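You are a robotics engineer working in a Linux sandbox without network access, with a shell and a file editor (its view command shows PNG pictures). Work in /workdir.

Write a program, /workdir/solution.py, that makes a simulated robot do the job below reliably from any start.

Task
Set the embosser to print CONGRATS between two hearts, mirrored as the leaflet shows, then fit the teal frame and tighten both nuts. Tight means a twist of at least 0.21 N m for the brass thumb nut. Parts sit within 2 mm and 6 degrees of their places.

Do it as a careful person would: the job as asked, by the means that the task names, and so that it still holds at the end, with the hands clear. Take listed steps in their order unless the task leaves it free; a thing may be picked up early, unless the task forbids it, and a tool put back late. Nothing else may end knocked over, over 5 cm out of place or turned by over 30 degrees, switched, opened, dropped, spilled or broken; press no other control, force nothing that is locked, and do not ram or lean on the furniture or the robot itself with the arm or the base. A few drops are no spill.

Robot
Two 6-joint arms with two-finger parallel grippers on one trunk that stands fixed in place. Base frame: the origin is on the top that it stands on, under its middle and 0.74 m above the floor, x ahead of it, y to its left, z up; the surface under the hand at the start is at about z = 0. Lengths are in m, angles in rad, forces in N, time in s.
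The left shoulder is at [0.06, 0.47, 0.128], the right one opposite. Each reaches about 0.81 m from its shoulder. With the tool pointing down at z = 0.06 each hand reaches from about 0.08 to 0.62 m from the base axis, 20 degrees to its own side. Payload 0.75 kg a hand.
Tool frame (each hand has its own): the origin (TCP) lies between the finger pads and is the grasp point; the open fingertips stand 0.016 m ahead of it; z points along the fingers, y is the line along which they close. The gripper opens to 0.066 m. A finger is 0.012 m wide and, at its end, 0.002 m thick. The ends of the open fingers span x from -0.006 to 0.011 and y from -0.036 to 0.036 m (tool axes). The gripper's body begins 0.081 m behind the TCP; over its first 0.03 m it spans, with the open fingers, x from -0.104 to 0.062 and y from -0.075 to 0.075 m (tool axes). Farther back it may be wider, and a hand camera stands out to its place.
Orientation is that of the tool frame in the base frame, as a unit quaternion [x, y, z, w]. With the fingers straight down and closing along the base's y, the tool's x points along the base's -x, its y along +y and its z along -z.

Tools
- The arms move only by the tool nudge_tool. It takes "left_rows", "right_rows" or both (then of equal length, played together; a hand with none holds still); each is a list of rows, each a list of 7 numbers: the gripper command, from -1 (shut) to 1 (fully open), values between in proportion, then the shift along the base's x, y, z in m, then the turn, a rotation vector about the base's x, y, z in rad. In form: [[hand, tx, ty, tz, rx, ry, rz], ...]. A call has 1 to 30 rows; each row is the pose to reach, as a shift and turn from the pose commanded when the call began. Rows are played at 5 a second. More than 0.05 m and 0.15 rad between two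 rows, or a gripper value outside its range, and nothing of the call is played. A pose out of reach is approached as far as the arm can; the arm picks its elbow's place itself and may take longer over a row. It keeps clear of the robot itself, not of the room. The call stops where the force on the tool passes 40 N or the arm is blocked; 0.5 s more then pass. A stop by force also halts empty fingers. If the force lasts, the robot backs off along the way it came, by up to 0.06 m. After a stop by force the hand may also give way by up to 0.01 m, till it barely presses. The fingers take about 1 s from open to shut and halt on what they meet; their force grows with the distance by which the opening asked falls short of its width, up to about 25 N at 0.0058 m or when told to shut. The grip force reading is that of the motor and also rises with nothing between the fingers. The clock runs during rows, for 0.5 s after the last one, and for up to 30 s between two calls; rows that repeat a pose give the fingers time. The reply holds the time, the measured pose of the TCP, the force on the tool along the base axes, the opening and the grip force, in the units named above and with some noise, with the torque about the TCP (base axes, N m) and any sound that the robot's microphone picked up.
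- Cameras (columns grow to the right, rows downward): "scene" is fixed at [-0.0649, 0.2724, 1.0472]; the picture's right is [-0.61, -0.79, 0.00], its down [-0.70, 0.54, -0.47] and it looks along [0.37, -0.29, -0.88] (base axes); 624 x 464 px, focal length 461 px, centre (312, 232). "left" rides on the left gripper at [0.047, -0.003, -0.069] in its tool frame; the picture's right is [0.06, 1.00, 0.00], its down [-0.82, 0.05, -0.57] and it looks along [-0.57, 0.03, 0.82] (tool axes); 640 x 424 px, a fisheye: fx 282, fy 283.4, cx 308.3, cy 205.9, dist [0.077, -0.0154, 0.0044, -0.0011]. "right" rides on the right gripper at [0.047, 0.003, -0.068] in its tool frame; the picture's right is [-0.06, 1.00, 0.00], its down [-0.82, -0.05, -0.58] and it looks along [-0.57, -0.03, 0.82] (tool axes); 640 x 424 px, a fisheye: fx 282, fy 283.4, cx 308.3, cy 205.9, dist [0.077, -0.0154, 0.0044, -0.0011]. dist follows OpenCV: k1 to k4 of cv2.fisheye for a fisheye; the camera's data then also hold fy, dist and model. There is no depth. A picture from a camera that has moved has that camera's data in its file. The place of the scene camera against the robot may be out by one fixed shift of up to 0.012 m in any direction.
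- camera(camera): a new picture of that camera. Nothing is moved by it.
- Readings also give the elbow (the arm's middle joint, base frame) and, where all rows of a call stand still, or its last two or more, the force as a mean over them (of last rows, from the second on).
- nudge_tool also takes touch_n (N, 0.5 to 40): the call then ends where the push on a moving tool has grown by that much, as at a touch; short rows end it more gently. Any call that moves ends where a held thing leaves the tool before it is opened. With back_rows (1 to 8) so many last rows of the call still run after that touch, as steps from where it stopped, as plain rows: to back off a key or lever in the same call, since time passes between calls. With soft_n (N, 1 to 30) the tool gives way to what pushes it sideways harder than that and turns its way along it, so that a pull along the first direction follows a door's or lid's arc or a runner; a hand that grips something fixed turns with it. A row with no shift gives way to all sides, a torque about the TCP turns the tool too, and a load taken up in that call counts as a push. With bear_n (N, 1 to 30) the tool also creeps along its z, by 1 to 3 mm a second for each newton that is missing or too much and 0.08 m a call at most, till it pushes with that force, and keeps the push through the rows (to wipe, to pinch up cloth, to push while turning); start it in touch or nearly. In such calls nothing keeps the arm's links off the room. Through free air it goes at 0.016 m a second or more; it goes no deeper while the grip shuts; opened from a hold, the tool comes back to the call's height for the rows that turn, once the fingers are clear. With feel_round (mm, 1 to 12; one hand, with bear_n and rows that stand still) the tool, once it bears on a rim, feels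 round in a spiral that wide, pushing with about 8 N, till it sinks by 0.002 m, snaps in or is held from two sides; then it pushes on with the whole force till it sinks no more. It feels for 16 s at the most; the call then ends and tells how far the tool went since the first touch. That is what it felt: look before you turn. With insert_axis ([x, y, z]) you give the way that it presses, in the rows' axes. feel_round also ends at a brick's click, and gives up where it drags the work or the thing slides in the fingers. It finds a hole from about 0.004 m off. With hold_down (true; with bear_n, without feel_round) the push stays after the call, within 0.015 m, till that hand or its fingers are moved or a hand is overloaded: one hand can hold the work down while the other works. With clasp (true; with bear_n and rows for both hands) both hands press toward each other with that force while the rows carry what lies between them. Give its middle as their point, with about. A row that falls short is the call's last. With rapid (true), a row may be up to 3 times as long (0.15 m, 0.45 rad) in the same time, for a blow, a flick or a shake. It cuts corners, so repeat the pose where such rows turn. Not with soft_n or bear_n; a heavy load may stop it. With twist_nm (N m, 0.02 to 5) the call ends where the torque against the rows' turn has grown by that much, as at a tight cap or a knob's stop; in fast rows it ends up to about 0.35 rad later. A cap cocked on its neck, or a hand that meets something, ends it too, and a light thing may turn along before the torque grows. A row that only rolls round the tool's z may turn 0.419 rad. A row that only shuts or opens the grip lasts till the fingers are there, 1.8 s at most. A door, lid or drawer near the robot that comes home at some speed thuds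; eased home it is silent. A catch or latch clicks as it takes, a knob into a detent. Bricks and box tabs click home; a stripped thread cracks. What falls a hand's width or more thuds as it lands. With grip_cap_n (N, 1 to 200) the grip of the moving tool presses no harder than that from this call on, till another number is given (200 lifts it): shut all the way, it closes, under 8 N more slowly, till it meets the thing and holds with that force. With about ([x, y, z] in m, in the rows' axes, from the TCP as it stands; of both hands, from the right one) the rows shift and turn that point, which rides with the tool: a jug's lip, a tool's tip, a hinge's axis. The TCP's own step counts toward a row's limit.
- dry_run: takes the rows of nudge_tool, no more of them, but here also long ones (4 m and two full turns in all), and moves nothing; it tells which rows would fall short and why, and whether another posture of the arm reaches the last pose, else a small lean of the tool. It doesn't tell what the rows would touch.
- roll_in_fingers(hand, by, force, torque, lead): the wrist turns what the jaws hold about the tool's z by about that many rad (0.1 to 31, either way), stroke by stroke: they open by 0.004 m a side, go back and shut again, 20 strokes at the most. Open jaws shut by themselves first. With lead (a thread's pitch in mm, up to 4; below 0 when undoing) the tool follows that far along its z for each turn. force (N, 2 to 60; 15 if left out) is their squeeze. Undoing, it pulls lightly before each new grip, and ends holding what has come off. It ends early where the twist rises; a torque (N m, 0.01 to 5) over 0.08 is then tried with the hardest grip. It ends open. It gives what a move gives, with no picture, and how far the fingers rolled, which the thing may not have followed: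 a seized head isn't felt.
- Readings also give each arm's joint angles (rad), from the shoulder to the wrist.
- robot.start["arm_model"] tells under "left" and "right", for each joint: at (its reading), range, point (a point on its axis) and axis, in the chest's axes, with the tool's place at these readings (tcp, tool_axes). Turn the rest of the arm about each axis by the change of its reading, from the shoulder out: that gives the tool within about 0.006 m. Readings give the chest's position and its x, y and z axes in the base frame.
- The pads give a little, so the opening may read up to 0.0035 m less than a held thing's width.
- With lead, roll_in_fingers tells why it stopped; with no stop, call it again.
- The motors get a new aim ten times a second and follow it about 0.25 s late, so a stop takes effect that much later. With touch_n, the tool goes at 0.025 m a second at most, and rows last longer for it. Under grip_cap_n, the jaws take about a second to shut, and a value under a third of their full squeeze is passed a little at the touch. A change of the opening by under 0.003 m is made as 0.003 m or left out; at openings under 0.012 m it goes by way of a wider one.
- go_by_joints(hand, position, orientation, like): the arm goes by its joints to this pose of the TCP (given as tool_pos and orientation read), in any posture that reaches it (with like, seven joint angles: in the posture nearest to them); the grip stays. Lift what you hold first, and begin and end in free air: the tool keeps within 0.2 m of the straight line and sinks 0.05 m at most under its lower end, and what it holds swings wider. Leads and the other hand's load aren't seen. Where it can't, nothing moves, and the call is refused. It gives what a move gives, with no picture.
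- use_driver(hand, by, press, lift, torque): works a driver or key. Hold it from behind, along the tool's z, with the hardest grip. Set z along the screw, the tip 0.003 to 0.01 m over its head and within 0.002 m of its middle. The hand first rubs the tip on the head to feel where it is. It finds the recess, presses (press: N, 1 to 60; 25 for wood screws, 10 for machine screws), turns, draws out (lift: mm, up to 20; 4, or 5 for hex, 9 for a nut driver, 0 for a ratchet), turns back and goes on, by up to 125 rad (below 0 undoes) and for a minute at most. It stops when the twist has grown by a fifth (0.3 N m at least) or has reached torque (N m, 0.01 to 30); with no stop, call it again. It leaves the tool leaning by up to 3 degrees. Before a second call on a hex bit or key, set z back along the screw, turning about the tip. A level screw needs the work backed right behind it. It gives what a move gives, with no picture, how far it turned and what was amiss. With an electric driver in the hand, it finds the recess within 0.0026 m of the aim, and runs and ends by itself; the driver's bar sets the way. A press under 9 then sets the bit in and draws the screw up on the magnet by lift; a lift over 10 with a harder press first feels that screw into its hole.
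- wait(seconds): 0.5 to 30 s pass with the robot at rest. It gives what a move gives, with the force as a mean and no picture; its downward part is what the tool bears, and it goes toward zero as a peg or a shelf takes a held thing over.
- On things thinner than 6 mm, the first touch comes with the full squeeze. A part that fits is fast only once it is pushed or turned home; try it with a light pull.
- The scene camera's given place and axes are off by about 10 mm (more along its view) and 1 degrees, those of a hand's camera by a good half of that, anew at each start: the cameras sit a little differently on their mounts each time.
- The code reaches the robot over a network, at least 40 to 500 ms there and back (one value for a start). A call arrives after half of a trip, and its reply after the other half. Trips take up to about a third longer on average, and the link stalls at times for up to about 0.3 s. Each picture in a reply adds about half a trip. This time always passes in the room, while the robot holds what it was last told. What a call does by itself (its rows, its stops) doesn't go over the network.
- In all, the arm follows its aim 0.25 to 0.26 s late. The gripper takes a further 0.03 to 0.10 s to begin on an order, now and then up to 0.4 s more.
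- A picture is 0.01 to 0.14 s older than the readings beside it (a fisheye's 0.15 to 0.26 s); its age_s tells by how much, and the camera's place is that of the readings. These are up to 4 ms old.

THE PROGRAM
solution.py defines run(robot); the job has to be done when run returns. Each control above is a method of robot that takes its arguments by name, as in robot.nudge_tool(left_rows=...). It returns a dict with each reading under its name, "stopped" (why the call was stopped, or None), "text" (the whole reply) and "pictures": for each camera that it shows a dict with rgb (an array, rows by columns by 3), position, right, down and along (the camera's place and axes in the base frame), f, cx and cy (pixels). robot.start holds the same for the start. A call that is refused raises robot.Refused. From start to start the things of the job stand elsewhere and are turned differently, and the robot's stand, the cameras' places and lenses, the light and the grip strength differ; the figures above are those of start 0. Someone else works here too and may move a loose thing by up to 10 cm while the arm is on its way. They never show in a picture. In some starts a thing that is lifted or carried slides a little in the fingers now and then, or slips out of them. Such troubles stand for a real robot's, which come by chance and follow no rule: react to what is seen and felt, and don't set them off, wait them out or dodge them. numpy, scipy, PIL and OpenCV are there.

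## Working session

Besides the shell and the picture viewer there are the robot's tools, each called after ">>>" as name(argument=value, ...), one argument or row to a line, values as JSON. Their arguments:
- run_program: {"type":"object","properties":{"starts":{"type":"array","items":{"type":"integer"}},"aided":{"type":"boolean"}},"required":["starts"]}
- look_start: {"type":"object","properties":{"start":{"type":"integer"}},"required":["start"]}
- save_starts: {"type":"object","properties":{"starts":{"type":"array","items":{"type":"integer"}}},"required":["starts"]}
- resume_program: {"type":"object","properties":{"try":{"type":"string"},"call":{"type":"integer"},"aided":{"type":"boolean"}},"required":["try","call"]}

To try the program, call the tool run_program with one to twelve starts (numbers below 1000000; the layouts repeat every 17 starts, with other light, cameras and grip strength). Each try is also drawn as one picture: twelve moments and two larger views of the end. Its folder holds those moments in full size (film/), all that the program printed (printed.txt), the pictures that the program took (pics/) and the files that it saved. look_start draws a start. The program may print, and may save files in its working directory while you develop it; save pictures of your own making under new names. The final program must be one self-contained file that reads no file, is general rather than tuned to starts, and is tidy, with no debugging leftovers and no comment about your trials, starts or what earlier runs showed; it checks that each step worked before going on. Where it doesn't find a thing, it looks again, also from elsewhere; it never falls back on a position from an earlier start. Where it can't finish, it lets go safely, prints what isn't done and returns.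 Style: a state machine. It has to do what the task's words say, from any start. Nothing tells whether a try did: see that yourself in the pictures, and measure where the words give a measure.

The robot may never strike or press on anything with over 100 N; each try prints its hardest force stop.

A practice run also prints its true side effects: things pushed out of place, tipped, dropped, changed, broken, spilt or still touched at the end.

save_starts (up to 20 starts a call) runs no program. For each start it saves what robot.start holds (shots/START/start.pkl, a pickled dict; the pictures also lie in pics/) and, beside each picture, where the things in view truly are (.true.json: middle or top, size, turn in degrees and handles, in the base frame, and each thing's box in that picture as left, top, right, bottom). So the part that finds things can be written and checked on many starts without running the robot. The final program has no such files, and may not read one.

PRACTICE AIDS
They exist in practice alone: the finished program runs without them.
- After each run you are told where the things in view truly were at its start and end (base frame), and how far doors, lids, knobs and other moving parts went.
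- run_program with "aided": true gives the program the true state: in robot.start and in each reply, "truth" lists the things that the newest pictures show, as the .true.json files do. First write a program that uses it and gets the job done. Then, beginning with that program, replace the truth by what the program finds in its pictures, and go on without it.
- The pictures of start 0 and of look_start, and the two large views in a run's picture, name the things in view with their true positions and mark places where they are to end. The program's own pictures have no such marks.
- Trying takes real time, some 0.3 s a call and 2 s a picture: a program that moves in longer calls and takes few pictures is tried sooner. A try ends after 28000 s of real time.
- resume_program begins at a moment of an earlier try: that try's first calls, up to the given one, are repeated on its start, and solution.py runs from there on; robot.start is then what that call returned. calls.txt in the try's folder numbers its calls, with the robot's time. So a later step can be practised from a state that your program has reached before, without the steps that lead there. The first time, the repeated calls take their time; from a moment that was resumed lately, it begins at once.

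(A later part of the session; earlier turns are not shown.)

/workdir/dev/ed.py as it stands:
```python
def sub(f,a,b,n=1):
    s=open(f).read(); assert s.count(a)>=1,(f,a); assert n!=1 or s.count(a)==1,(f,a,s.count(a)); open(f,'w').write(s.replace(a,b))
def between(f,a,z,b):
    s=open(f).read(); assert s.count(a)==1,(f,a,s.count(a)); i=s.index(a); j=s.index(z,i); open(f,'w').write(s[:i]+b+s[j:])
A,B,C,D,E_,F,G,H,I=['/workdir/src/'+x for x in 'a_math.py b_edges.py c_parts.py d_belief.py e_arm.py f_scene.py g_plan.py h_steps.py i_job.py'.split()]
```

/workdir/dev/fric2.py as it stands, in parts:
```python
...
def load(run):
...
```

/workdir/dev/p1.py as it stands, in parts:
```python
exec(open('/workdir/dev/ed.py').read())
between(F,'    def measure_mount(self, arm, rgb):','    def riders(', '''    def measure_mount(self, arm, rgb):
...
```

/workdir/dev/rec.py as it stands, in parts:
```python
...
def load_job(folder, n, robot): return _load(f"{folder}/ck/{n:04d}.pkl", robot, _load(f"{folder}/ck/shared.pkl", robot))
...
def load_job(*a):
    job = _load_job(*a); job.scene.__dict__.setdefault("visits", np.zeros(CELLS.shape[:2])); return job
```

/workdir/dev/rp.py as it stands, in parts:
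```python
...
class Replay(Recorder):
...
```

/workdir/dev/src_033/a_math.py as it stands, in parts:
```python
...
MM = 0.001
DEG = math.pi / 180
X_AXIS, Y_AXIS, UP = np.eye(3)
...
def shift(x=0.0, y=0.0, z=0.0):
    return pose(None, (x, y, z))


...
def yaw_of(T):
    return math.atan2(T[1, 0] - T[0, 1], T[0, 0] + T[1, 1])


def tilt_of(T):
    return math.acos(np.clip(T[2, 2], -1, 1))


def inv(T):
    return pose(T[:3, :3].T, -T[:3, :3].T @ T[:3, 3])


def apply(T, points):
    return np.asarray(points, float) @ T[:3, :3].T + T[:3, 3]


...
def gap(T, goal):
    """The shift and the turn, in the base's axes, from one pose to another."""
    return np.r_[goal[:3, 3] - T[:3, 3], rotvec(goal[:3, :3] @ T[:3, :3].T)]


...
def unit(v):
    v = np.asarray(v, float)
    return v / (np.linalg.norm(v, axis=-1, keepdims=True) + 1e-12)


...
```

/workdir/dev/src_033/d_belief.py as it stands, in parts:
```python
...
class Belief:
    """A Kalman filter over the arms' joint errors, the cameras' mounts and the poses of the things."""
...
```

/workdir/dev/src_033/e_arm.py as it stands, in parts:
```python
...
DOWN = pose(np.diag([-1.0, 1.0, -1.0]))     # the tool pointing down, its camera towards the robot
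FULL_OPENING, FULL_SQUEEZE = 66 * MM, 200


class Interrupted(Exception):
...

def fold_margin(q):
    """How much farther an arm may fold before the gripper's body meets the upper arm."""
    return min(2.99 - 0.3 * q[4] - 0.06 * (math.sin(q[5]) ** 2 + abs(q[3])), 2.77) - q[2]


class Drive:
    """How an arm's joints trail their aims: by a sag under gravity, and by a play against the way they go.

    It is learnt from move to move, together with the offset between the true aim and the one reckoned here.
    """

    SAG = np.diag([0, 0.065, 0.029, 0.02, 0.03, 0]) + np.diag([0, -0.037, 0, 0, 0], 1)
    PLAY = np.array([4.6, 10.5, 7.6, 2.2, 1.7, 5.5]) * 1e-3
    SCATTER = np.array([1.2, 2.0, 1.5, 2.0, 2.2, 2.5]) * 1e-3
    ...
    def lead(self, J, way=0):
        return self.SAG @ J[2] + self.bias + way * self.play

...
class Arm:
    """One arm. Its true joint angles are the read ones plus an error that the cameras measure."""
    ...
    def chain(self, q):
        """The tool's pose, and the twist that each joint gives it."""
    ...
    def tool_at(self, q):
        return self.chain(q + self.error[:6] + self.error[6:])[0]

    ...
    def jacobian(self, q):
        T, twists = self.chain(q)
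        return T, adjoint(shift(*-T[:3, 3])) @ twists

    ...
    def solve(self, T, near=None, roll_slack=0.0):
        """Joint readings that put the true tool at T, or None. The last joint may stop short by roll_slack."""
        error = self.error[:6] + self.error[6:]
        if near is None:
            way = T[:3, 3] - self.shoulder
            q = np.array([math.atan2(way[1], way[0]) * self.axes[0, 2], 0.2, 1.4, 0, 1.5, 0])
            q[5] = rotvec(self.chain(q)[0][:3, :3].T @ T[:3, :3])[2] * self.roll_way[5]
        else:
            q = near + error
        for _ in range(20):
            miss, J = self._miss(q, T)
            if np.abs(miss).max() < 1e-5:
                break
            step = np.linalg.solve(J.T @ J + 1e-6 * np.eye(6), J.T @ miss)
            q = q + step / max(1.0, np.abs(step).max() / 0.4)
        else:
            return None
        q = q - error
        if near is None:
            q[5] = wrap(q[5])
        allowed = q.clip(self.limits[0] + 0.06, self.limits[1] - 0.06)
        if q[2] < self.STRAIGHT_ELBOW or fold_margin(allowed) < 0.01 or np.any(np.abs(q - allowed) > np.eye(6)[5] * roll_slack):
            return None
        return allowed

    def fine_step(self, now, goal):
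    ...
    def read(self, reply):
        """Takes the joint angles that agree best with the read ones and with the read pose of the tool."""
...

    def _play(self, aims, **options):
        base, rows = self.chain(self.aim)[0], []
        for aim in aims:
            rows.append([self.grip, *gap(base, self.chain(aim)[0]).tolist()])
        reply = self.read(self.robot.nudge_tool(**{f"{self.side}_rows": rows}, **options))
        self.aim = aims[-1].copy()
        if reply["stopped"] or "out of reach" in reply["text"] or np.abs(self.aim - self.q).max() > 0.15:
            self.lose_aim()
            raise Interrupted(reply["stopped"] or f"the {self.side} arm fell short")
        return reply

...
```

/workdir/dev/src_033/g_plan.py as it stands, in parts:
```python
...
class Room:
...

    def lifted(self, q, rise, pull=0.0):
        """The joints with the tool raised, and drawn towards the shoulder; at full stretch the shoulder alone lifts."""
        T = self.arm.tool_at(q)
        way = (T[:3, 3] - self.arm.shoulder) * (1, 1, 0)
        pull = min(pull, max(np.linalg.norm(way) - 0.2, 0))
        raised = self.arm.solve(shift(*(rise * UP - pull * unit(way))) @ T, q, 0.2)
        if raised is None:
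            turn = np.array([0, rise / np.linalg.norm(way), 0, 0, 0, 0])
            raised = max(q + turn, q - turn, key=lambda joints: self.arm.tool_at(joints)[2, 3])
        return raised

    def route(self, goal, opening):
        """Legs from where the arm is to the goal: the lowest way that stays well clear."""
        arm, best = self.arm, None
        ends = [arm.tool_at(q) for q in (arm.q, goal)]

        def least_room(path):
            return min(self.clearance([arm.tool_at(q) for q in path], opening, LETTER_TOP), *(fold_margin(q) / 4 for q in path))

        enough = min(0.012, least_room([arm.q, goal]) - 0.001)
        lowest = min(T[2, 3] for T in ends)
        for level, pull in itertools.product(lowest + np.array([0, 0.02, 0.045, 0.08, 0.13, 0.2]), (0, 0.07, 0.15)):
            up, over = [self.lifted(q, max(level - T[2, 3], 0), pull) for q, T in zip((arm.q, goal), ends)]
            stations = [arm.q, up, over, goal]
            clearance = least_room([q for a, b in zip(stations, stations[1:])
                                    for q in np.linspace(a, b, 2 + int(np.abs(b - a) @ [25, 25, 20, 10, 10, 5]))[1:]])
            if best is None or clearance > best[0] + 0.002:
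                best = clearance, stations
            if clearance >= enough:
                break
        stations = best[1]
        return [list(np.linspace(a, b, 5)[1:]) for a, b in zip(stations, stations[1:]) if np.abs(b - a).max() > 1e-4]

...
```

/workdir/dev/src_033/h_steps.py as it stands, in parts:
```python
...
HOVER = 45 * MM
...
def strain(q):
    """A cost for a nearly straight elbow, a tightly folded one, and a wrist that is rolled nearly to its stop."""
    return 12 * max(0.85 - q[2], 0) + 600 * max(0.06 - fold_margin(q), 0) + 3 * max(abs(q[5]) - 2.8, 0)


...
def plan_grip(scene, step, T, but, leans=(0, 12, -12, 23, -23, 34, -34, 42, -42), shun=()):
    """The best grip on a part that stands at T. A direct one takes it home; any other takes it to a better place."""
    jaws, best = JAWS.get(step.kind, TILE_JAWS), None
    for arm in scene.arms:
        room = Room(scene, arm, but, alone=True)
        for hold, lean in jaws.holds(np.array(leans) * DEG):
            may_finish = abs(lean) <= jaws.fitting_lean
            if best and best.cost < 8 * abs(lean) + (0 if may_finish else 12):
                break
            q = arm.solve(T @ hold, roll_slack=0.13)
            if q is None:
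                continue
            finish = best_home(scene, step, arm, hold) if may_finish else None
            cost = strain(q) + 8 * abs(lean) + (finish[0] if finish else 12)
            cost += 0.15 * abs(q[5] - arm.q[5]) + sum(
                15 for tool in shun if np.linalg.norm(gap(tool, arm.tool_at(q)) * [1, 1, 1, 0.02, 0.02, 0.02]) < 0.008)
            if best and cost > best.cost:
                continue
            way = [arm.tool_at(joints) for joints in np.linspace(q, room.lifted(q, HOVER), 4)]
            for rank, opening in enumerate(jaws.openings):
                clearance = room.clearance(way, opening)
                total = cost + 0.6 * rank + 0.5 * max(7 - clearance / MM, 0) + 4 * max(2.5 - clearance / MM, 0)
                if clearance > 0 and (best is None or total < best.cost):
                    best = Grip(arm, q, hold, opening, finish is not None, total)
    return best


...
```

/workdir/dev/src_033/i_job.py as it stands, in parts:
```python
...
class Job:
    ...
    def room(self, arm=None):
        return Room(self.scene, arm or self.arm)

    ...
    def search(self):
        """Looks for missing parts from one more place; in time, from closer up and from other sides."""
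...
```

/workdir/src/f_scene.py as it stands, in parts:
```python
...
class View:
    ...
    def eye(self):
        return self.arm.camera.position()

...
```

```bash
cd /workdir; cat > dev/p2.py <<'E'
exec(open('/workdir/dev/ed.py').read())
between(E_,'def fold_margin(q):','class Drive:','''def fold_margin(q):
    """About how much farther an arm may fold before its hand meets the upper arm or the arm's foot."""
    across = math.sin(q[5]) ** 2
    return min(2.99 - 0.3 * q[4] - 0.06 * (across + abs(q[3])), 2.85 - 0.15 * q[1] - 0.28 * q[4] - 0.04 * across, 2.77) - q[2]


''')
sub(E_,'''        if q[2] < self.STRAIGHT_ELBOW or fold_margin(allowed) < 0.01 or np.any(np.abs(q - allowed) > np.eye(6)[5] * roll_slack):
            return None
        return allowed
''','''        if q[2] < self.STRAIGHT_ELBOW or fold_margin(allowed) < -0.08 or np.any(np.abs(q - allowed) > np.eye(6)[5] * roll_slack):
            return None
        return allowed

    def can_pass(self, path):
        """Whether the arm stays clear of itself along these joint angles. Where that is close, the robot is asked."""
        if min(map(fold_margin, path)) > SAFE_FOLD:
            return True
        lead_in = np.linspace(self.aim, path[0] - 0.5 * np.eye(6)[2], 16)[1:]
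        aims = [q + self.drive.lead(self.jacobian(q)[1]) + 0.02 * np.eye(6)[2] for q in path]
        verdict = self.robot.dry_run(**self._rows([*lead_in, *aims]))["text"]
        short = re.search(r"fall short: row ([\\d, ]+)", verdict)
        return not short or int(short[1].split()[-1]) <= len(lead_in)
''')
sub(E_,'''    def _play(self, aims, **options):
        base, rows = self.chain(self.aim)[0], []
        for aim in aims:
            rows.append([self.grip, *gap(base, self.chain(aim)[0]).tolist()])
        reply = self.read(self.robot.nudge_tool(**{f"{self.side}_rows": rows}, **options))
''','''    def _rows(self, aims):
        base = self.chain(self.aim)[0]
        return {f"{self.side}_rows": [[self.grip, *gap(base, self.chain(aim)[0]).tolist()] for aim in aims]}

    def _play(self, aims, **options):
        reply = self.read(self.robot.nudge_tool(**self._rows(aims), **options))
''')
sub(E_,'FULL_OPENING, FULL_SQUEEZE = 66 * MM, 200\n','FULL_OPENING, FULL_SQUEEZE = 66 * MM, 200\nSAFE_FOLD = 0.1\n')
between(G,'    def lifted(self, q, rise, pull=0.0):','    def route(','''    def lifted(self, q, rise, pull=0.0):
        """The joints with the tool raised, and drawn towards the shoulder. A tightly folded arm
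        lifts away from the shoulder; at full stretch the shoulder alone lifts."""
        T = self.arm.tool_at(q)
        way = (T[:3, 3] - self.arm.shoulder) * (1, 1, 0)
        pull = min(pull, max(np.linalg.norm(way) - 0.22, 0))
        for push in rise * np.array([0, 0.35, 0.7]):
            raised = self.arm.solve(shift(*(rise * UP + (push - pull) * unit(way))) @ T, q, 0.2)
            if raised is not None and fold_margin(raised) > SAFE_FOLD:
                break
        if raised is None:
            turn = np.array([0, rise / np.linalg.norm(way), 0, 0, 0, 0])
            raised = max(q + turn, q - turn, key=lambda joints: self.arm.tool_at(joints)[2, 3])
        return raised

''')
sub(G,'*(fold_margin(q) / 4 for q in path))','*(fold_margin(q) / 8 for q in path))')
sub(G,'''            if q is not None and np.linalg.norm((T[:3, 3] - arm.shoulder)[:2]) > 0.16 and \\
                    self.clearance([T], FULL_OPENING) > 0.025:''','''            if q is not None and np.linalg.norm((T[:3, 3] - arm.shoulder)[:2]) > 0.16 and \\
                    fold_margin(q) > SAFE_FOLD and self.clearance([T], FULL_OPENING) > 0.025:''')
sub(H,'600 * max(0.06 - fold_margin(q), 0)','60 * max(SAFE_FOLD - fold_margin(q), 0)')
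sub(H,'''            way = [arm.tool_at(joints) for joints in np.linspace(q, room.lifted(q, HOVER), 4)]
            for rank, opening in enumerate(jaws.openings):
                clearance = room.clearance(way, opening)
''','''            descent = np.linspace(room.lifted(q, HOVER), q, 4)
            if not arm.can_pass(descent):
                continue
            for rank, opening in enumerate(jaws.openings):
                clearance = room.clearance([arm.tool_at(joints) for joints in descent], opening)
''')
E
python3 dev/p2.py; sed -n 1,30p src/a_math.py; cat > dev/t65.py <<'E'
exec(open('/workdir/dev/rp.py').read().split("if __name__")[0])
D=[d for d in pickle.load(open('runs/034_start0/fold.pkl','rb')) if 'body' in d[2]]
Q=np.array([d[0] for d in D]); L=np.array([d[1]-min(d[3]/0.28,0.05) for d in D])
R=Replay.__new__(Replay); R.start=pickle.load(open('runs/034_start0/log.pkl','rb'))[2]; arm=Arm(R,'right',Belief())
P=np.array([arm.chain(np.r_[q[:2],l,q[3:]])[0][:3,3] for q,l in zip(Q,L)])
m=np.array([fold_margin(np.r_[q[:2],l,q[3:]]) for q,l in zip(Q,L)])
for lo,hi in((0.01,.04),(.04,.08),(.08,.12),(.12,.4)):
    s=(P[:,2]>lo)&(P[:,2]<hi); print(lo,s.sum(),np.percentile(m[s],[0,10,50,90,100]))
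E
python3 dev/t65.py
```

```text
import collections
import enum
import itertools
import math

import cv2
import numpy as np
from scipy.spatial.transform import Rotation

MM = 0.001
DEG = math.pi / 180
X_AXIS, Y_AXIS, UP = np.eye(3)


# ---------------------------------------------------------------- rigid motions

def rot(vector):
    return cv2.Rodrigues(np.asarray(vector, float))[0]


def rotvec(matrix):
    return Rotation.from_matrix(matrix).as_rotvec()


def pose(R=None, p=(0, 0, 0)):
    T = np.eye(4)
    if R is not None:
        T[:3, :3] = R
    T[:3, 3] = p
    return T
0.01 29 [-0.2 -0.1 -0.   0.   0.1]
0.04 64 [-0.2 -0.1 -0.   0.   0.1]
0.08 73 [-0.2 -0.1 -0.1  0.   0.1]
0.12 21 [-0.3 -0.2 -0.1 -0.1 -0.1]
```

```bash
cd /workdir; sed -i 's/^import math$/import math\nimport re/' src/a_math.py; tail -12 runs/033_start56/trace.txt | cut -c1-220; grep -n "♥" runs/033_start56/trace.txt | grep "♥:" | awk 'NR%12==0' | cut -c1-170 | head -20
```

```text
   stroke 511 0.6 0.4 True [ 1.2  0.2 21.5] h -1.32 yaw 66.0 0.039 [0.341, -0.213] 91.0
   pic 516 right rail:34/41 frame:17/47! nut:64/70 parts EP
   stroke 516 0.6 0.4 False [ 1.8 -0.6 20.4] h -1.25 yaw 64.0 0.039 [0.341, -0.213] 91.0
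   pic 523 right rail:36/43 frame:24/53! nut:63/69 parts EP
   stroke 523 0.6 0.4 False [ 1.6 -0.8 18.6] h -1.19 yaw 63.0 0.039 [0.341, -0.213] 91.0
   pic 527 right rail:38/44 frame:22/52! nut:60/69 parts EP
   stroke 527 0.6 0.28 True [ 2.5  0.1 19.6] h -1.08 yaw 63.0 0.039 [0.341, -0.213] 91.0
528 t=1231 choose the left nut right
528 t=1231 check the left nut right
   pic 531 right rail:128/128 frame:46/50 N:77/83 A:68/70 ♥:67/71 G:89/90 S:68/72 R:80/81 O:102/104 T:64/65 nut:57/71 C:97/100 parts EP
   pic 533 right rail:129/132 frame:58/65 N:74/79 A:74/83 G:83/84 ♥:61/67 S:92/98 R:81/86 O:77/79 T:78/80 nut:69/71 C:67/72 parts EP
533 t=1244 finish the left nut right
226:   pic 243 right rail:129/135 frame:65/74 A:74/85 ♥:51/59 R:70/91 T:57/60 parts EPnn held [ 0.5 -0.   0.3  7.2 -9.5 -3.3]
282:   pic 301 right rail:103/133 frame:116/127 ♥:53/63 nut:64/71 C:53/63 parts E[P]n
306:   pic 353 right rail:94/128 frame:98/112 ♥:56/64 nut:63/68 C:55/64 parts E[P]n
342:   pic 412 left rail:7/8 frame:50/65 ♥:46/49 S:48/50 nut:55/61 parts EP held [  0.   -0.6  -1.2 -21.9   4.6   0. ]
```

```bash
cd /workdir; cat > dev/t66.py <<'E'
exec(open('/workdir/dev/rp.py').read().split("if __name__")[0])
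import glob
np.set_printoptions(precision=1)
for run in sorted(glob.glob('runs/033_*')):
    run=run.split('/')[1]
    if run.endswith('55'): continue
    k=max(int(f[:4]) for f in os.listdir(f'runs/{run}/ck') if f[0] in '01')
    R=Replay.__new__(Replay); job=load_job(f'runs/{run}',k,R)
    O=[]
    for s in job.steps:
        off=inv(s.home)@s.part.local; h=apply(off,np.c_[s.key_points,np.zeros(len(s.key_points))])[:,2]
        O.append([np.linalg.norm(off[:2,3])*1e3,h.max()*1e3,yaw_of(off)/DEG if s.kind!='nut' else 0,off[2,3]*1e3,tilt_of(off)/DEG])
    O=np.array(O); print(run,'xy',O[:,0].max().round(1),'h',O[:,1],'yaw',np.abs(O[:,2]).max().round(1))
    if run.endswith('56'): print(O.T)
E
python3 dev/t66.py; python3 dev/rp.py 033_start56 2 None 1 531 533
```

```text
033_start51 xy 0.8 h [1.1 1.2 1.  0.7 0.7 0.6 0.6 0.2 0.2 0.2 0.7 0.9 0. ] yaw 0.5
033_start52 xy 1.3 h [ 0.9  0.9  1.   0.7  0.6  0.4  0.3  0.6  0.2  0.4  0.2  0.6 -0.2] yaw 0.6
033_start56 xy 1.0 h [ 1.6  1.1  1.1  0.7  0.7  0.6  0.6  0.6  0.2 -0.   0.3  0.7 -0.1] yaw 1.5
[[ 0.8  0.5  0.8  1.   0.7  1.   0.9  0.9  0.3  0.4  1.   0.1  0.1]
 [ 1.6  1.1  1.1  0.7  0.7  0.6  0.6  0.6  0.2 -0.   0.3  0.7 -0.1]
 [ 1.5 -0.  -0.2  0.1  0.  -0.6 -0.4  0.1  0.5 -0.5 -0.3  0.   0. ]
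 [ 1.2  1.   0.8  0.4  0.3  0.2  0.2  0.4  0.1 -0.2 -0.   0.7 -0.1]
 [ 1.9  0.6  1.   1.2  1.3  1.2  1.3  0.7  0.5  0.6  0.1  0.7  0.3]]
033_start58 xy 1.4 h [ 1.2  1.   1.   1.1  0.6  0.8  0.6  0.7  0.5  0.5 -0.   0.8 -0. ] yaw 0.8
033_start60 xy 1.2 h [ 0.9  1.1  0.9  0.7  0.7  0.5  0.7  0.6  0.7  0.4  0.5  0.7 -0.1] yaw 0.5
033_start61 xy 1.3 h [1.4 1.1 0.8 0.9 0.7 0.4 0.6 0.8 0.2 0.6 0.2 0.7 0.2] yaw 0.5
033_start62 xy 1.2 h [ 1.2  1.1  0.9  0.6  0.4  0.5  0.4  0.4 -0.3 -0.3  0.2  0.6 -0.5] yaw 0.7
033_start63 xy 1.1 h [ 0.8  0.8  0.6  0.5  0.4  0.3  0.2 -0.1 -0.   0.3  0.4  0.3  0.1] yaw 0.8
033_start65 xy 1.2 h [1.2 1.1 1.  1.  1.1 0.7 0.9 0.6 0.5 0.8 0.1 0.4 0.4] yaw 0.4
033_start66 xy 1.4 h [ 1.1  0.9  0.5  0.6  0.5  0.5  0.4  0.6  0.2  0.1  0.1  0.9 -0.1] yaw 0.4
033_start67 xy 1.4 h [ 1.4  1.   0.9  0.5  0.6  0.4  0.5  0.6  0.2  0.1  0.   0.4 -0.6] yaw 0.5
```

View /workdir/dev/a.png

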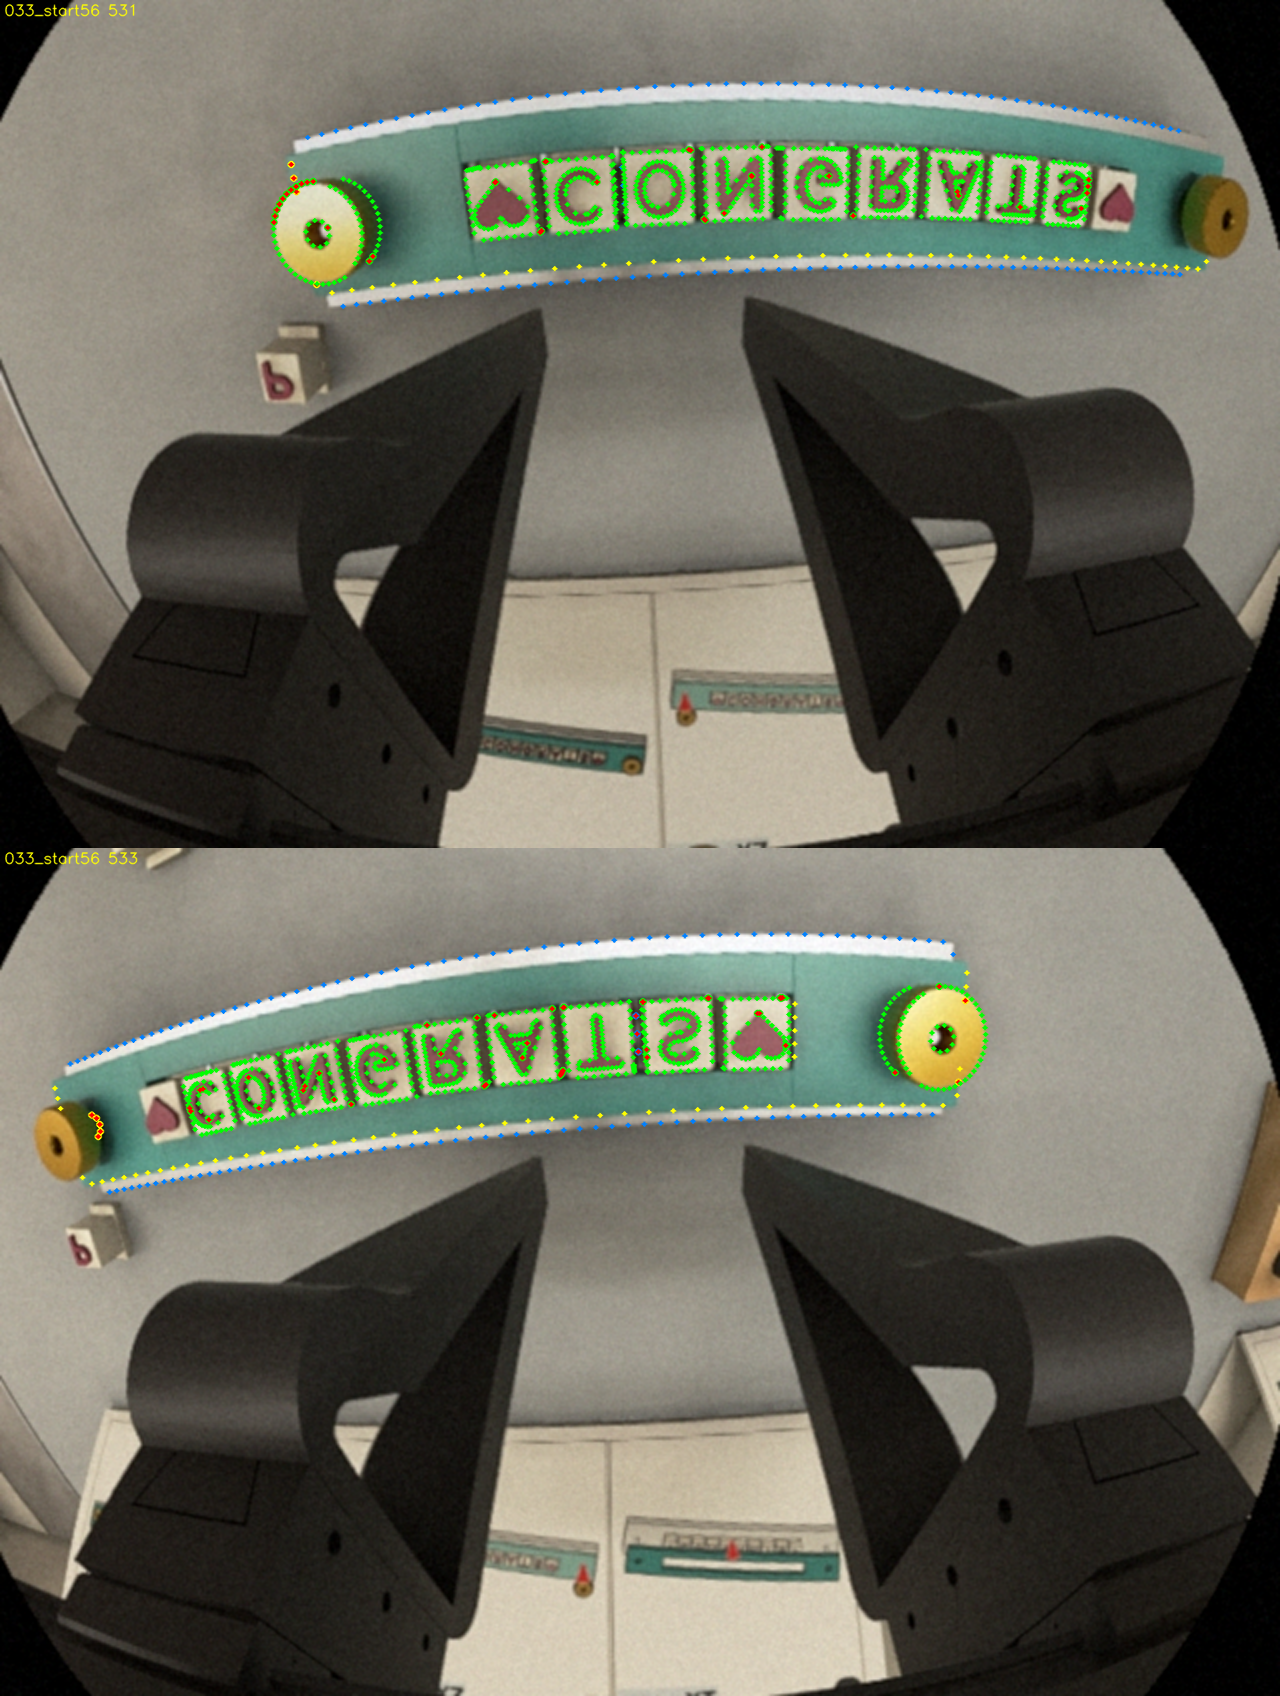

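```bash
cd /workdir; cp -r src dev/src_034; cat > dev/p3.py <<'E'
exec(open('/workdir/dev/ed.py').read())
between(H,'''        if self.kind == "nut":
            return np.linalg.norm(off[:2, 3])''','def name_of','''        square = self.kind == "nut" or abs(yaw_of(off)) < 6 * DEG
        return square and np.linalg.norm(off[:2, 3]) < 2.3 * MM and heights.max() < 1.25 * raised + 2.2 * MM


''')
between(C,'class Fallen:','def leaflet_outline','')
between(F,'    # -- finding a part that has fallen over','    def find_clutter','    # -- finding what stands in the way\n\n')
E
python3 dev/p3.py; cat src/z_run.py; sed -n 30,95p src/a_math.py; dev/build.sh dev/rec.py
```

```text
def run(robot):
    Job(robot).run()
    T[:3, 3] = p
    return T


def shift(x=0.0, y=0.0, z=0.0):
    return pose(None, (x, y, z))


def flat(x, y, yaw, z=0.0):
    return pose(rot(UP * yaw), (x, y, z))


def yaw_of(T):
    return math.atan2(T[1, 0] - T[0, 1], T[0, 0] + T[1, 1])


def tilt_of(T):
    return math.acos(np.clip(T[2, 2], -1, 1))


def inv(T):
    return pose(T[:3, :3].T, -T[:3, :3].T @ T[:3, 3])


def apply(T, points):
    return np.asarray(points, float) @ T[:3, :3].T + T[:3, 3]


def step_to_pose(step):
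    return pose(rot(step[3:]), step[:3])


def pose_to_step(T):
    return np.r_[T[:3, 3], rotvec(T[:3, :3])]


def gap(T, goal):
    """The shift and the turn, in the base's axes, from one pose to another."""
    return np.r_[goal[:3, 3] - T[:3, 3], rotvec(goal[:3, :3] @ T[:3, :3].T)]


def adjoint(T):
    """Carries a small step (shift, turn) from T's own axes into the axes that T is given in."""
    R, p = T[:3, :3], T[:3, 3]
    return np.block([[R, np.cross(p, R.T).T], [np.zeros((3, 3)), R]])


def spread(*sigmas):
    return np.diag(np.square(sigmas))


def wrap(angle):
    return (angle + math.pi) % (2 * math.pi) - math.pi


def unit(v):
    v = np.asarray(v, float)
    return v / (np.linalg.norm(v, axis=-1, keepdims=True) + 1e-12)


def orthonormal(columns):
    u, _, vt = np.linalg.svd(np.array(columns, float).T)
    return u @ vt

2199 solution.py
```

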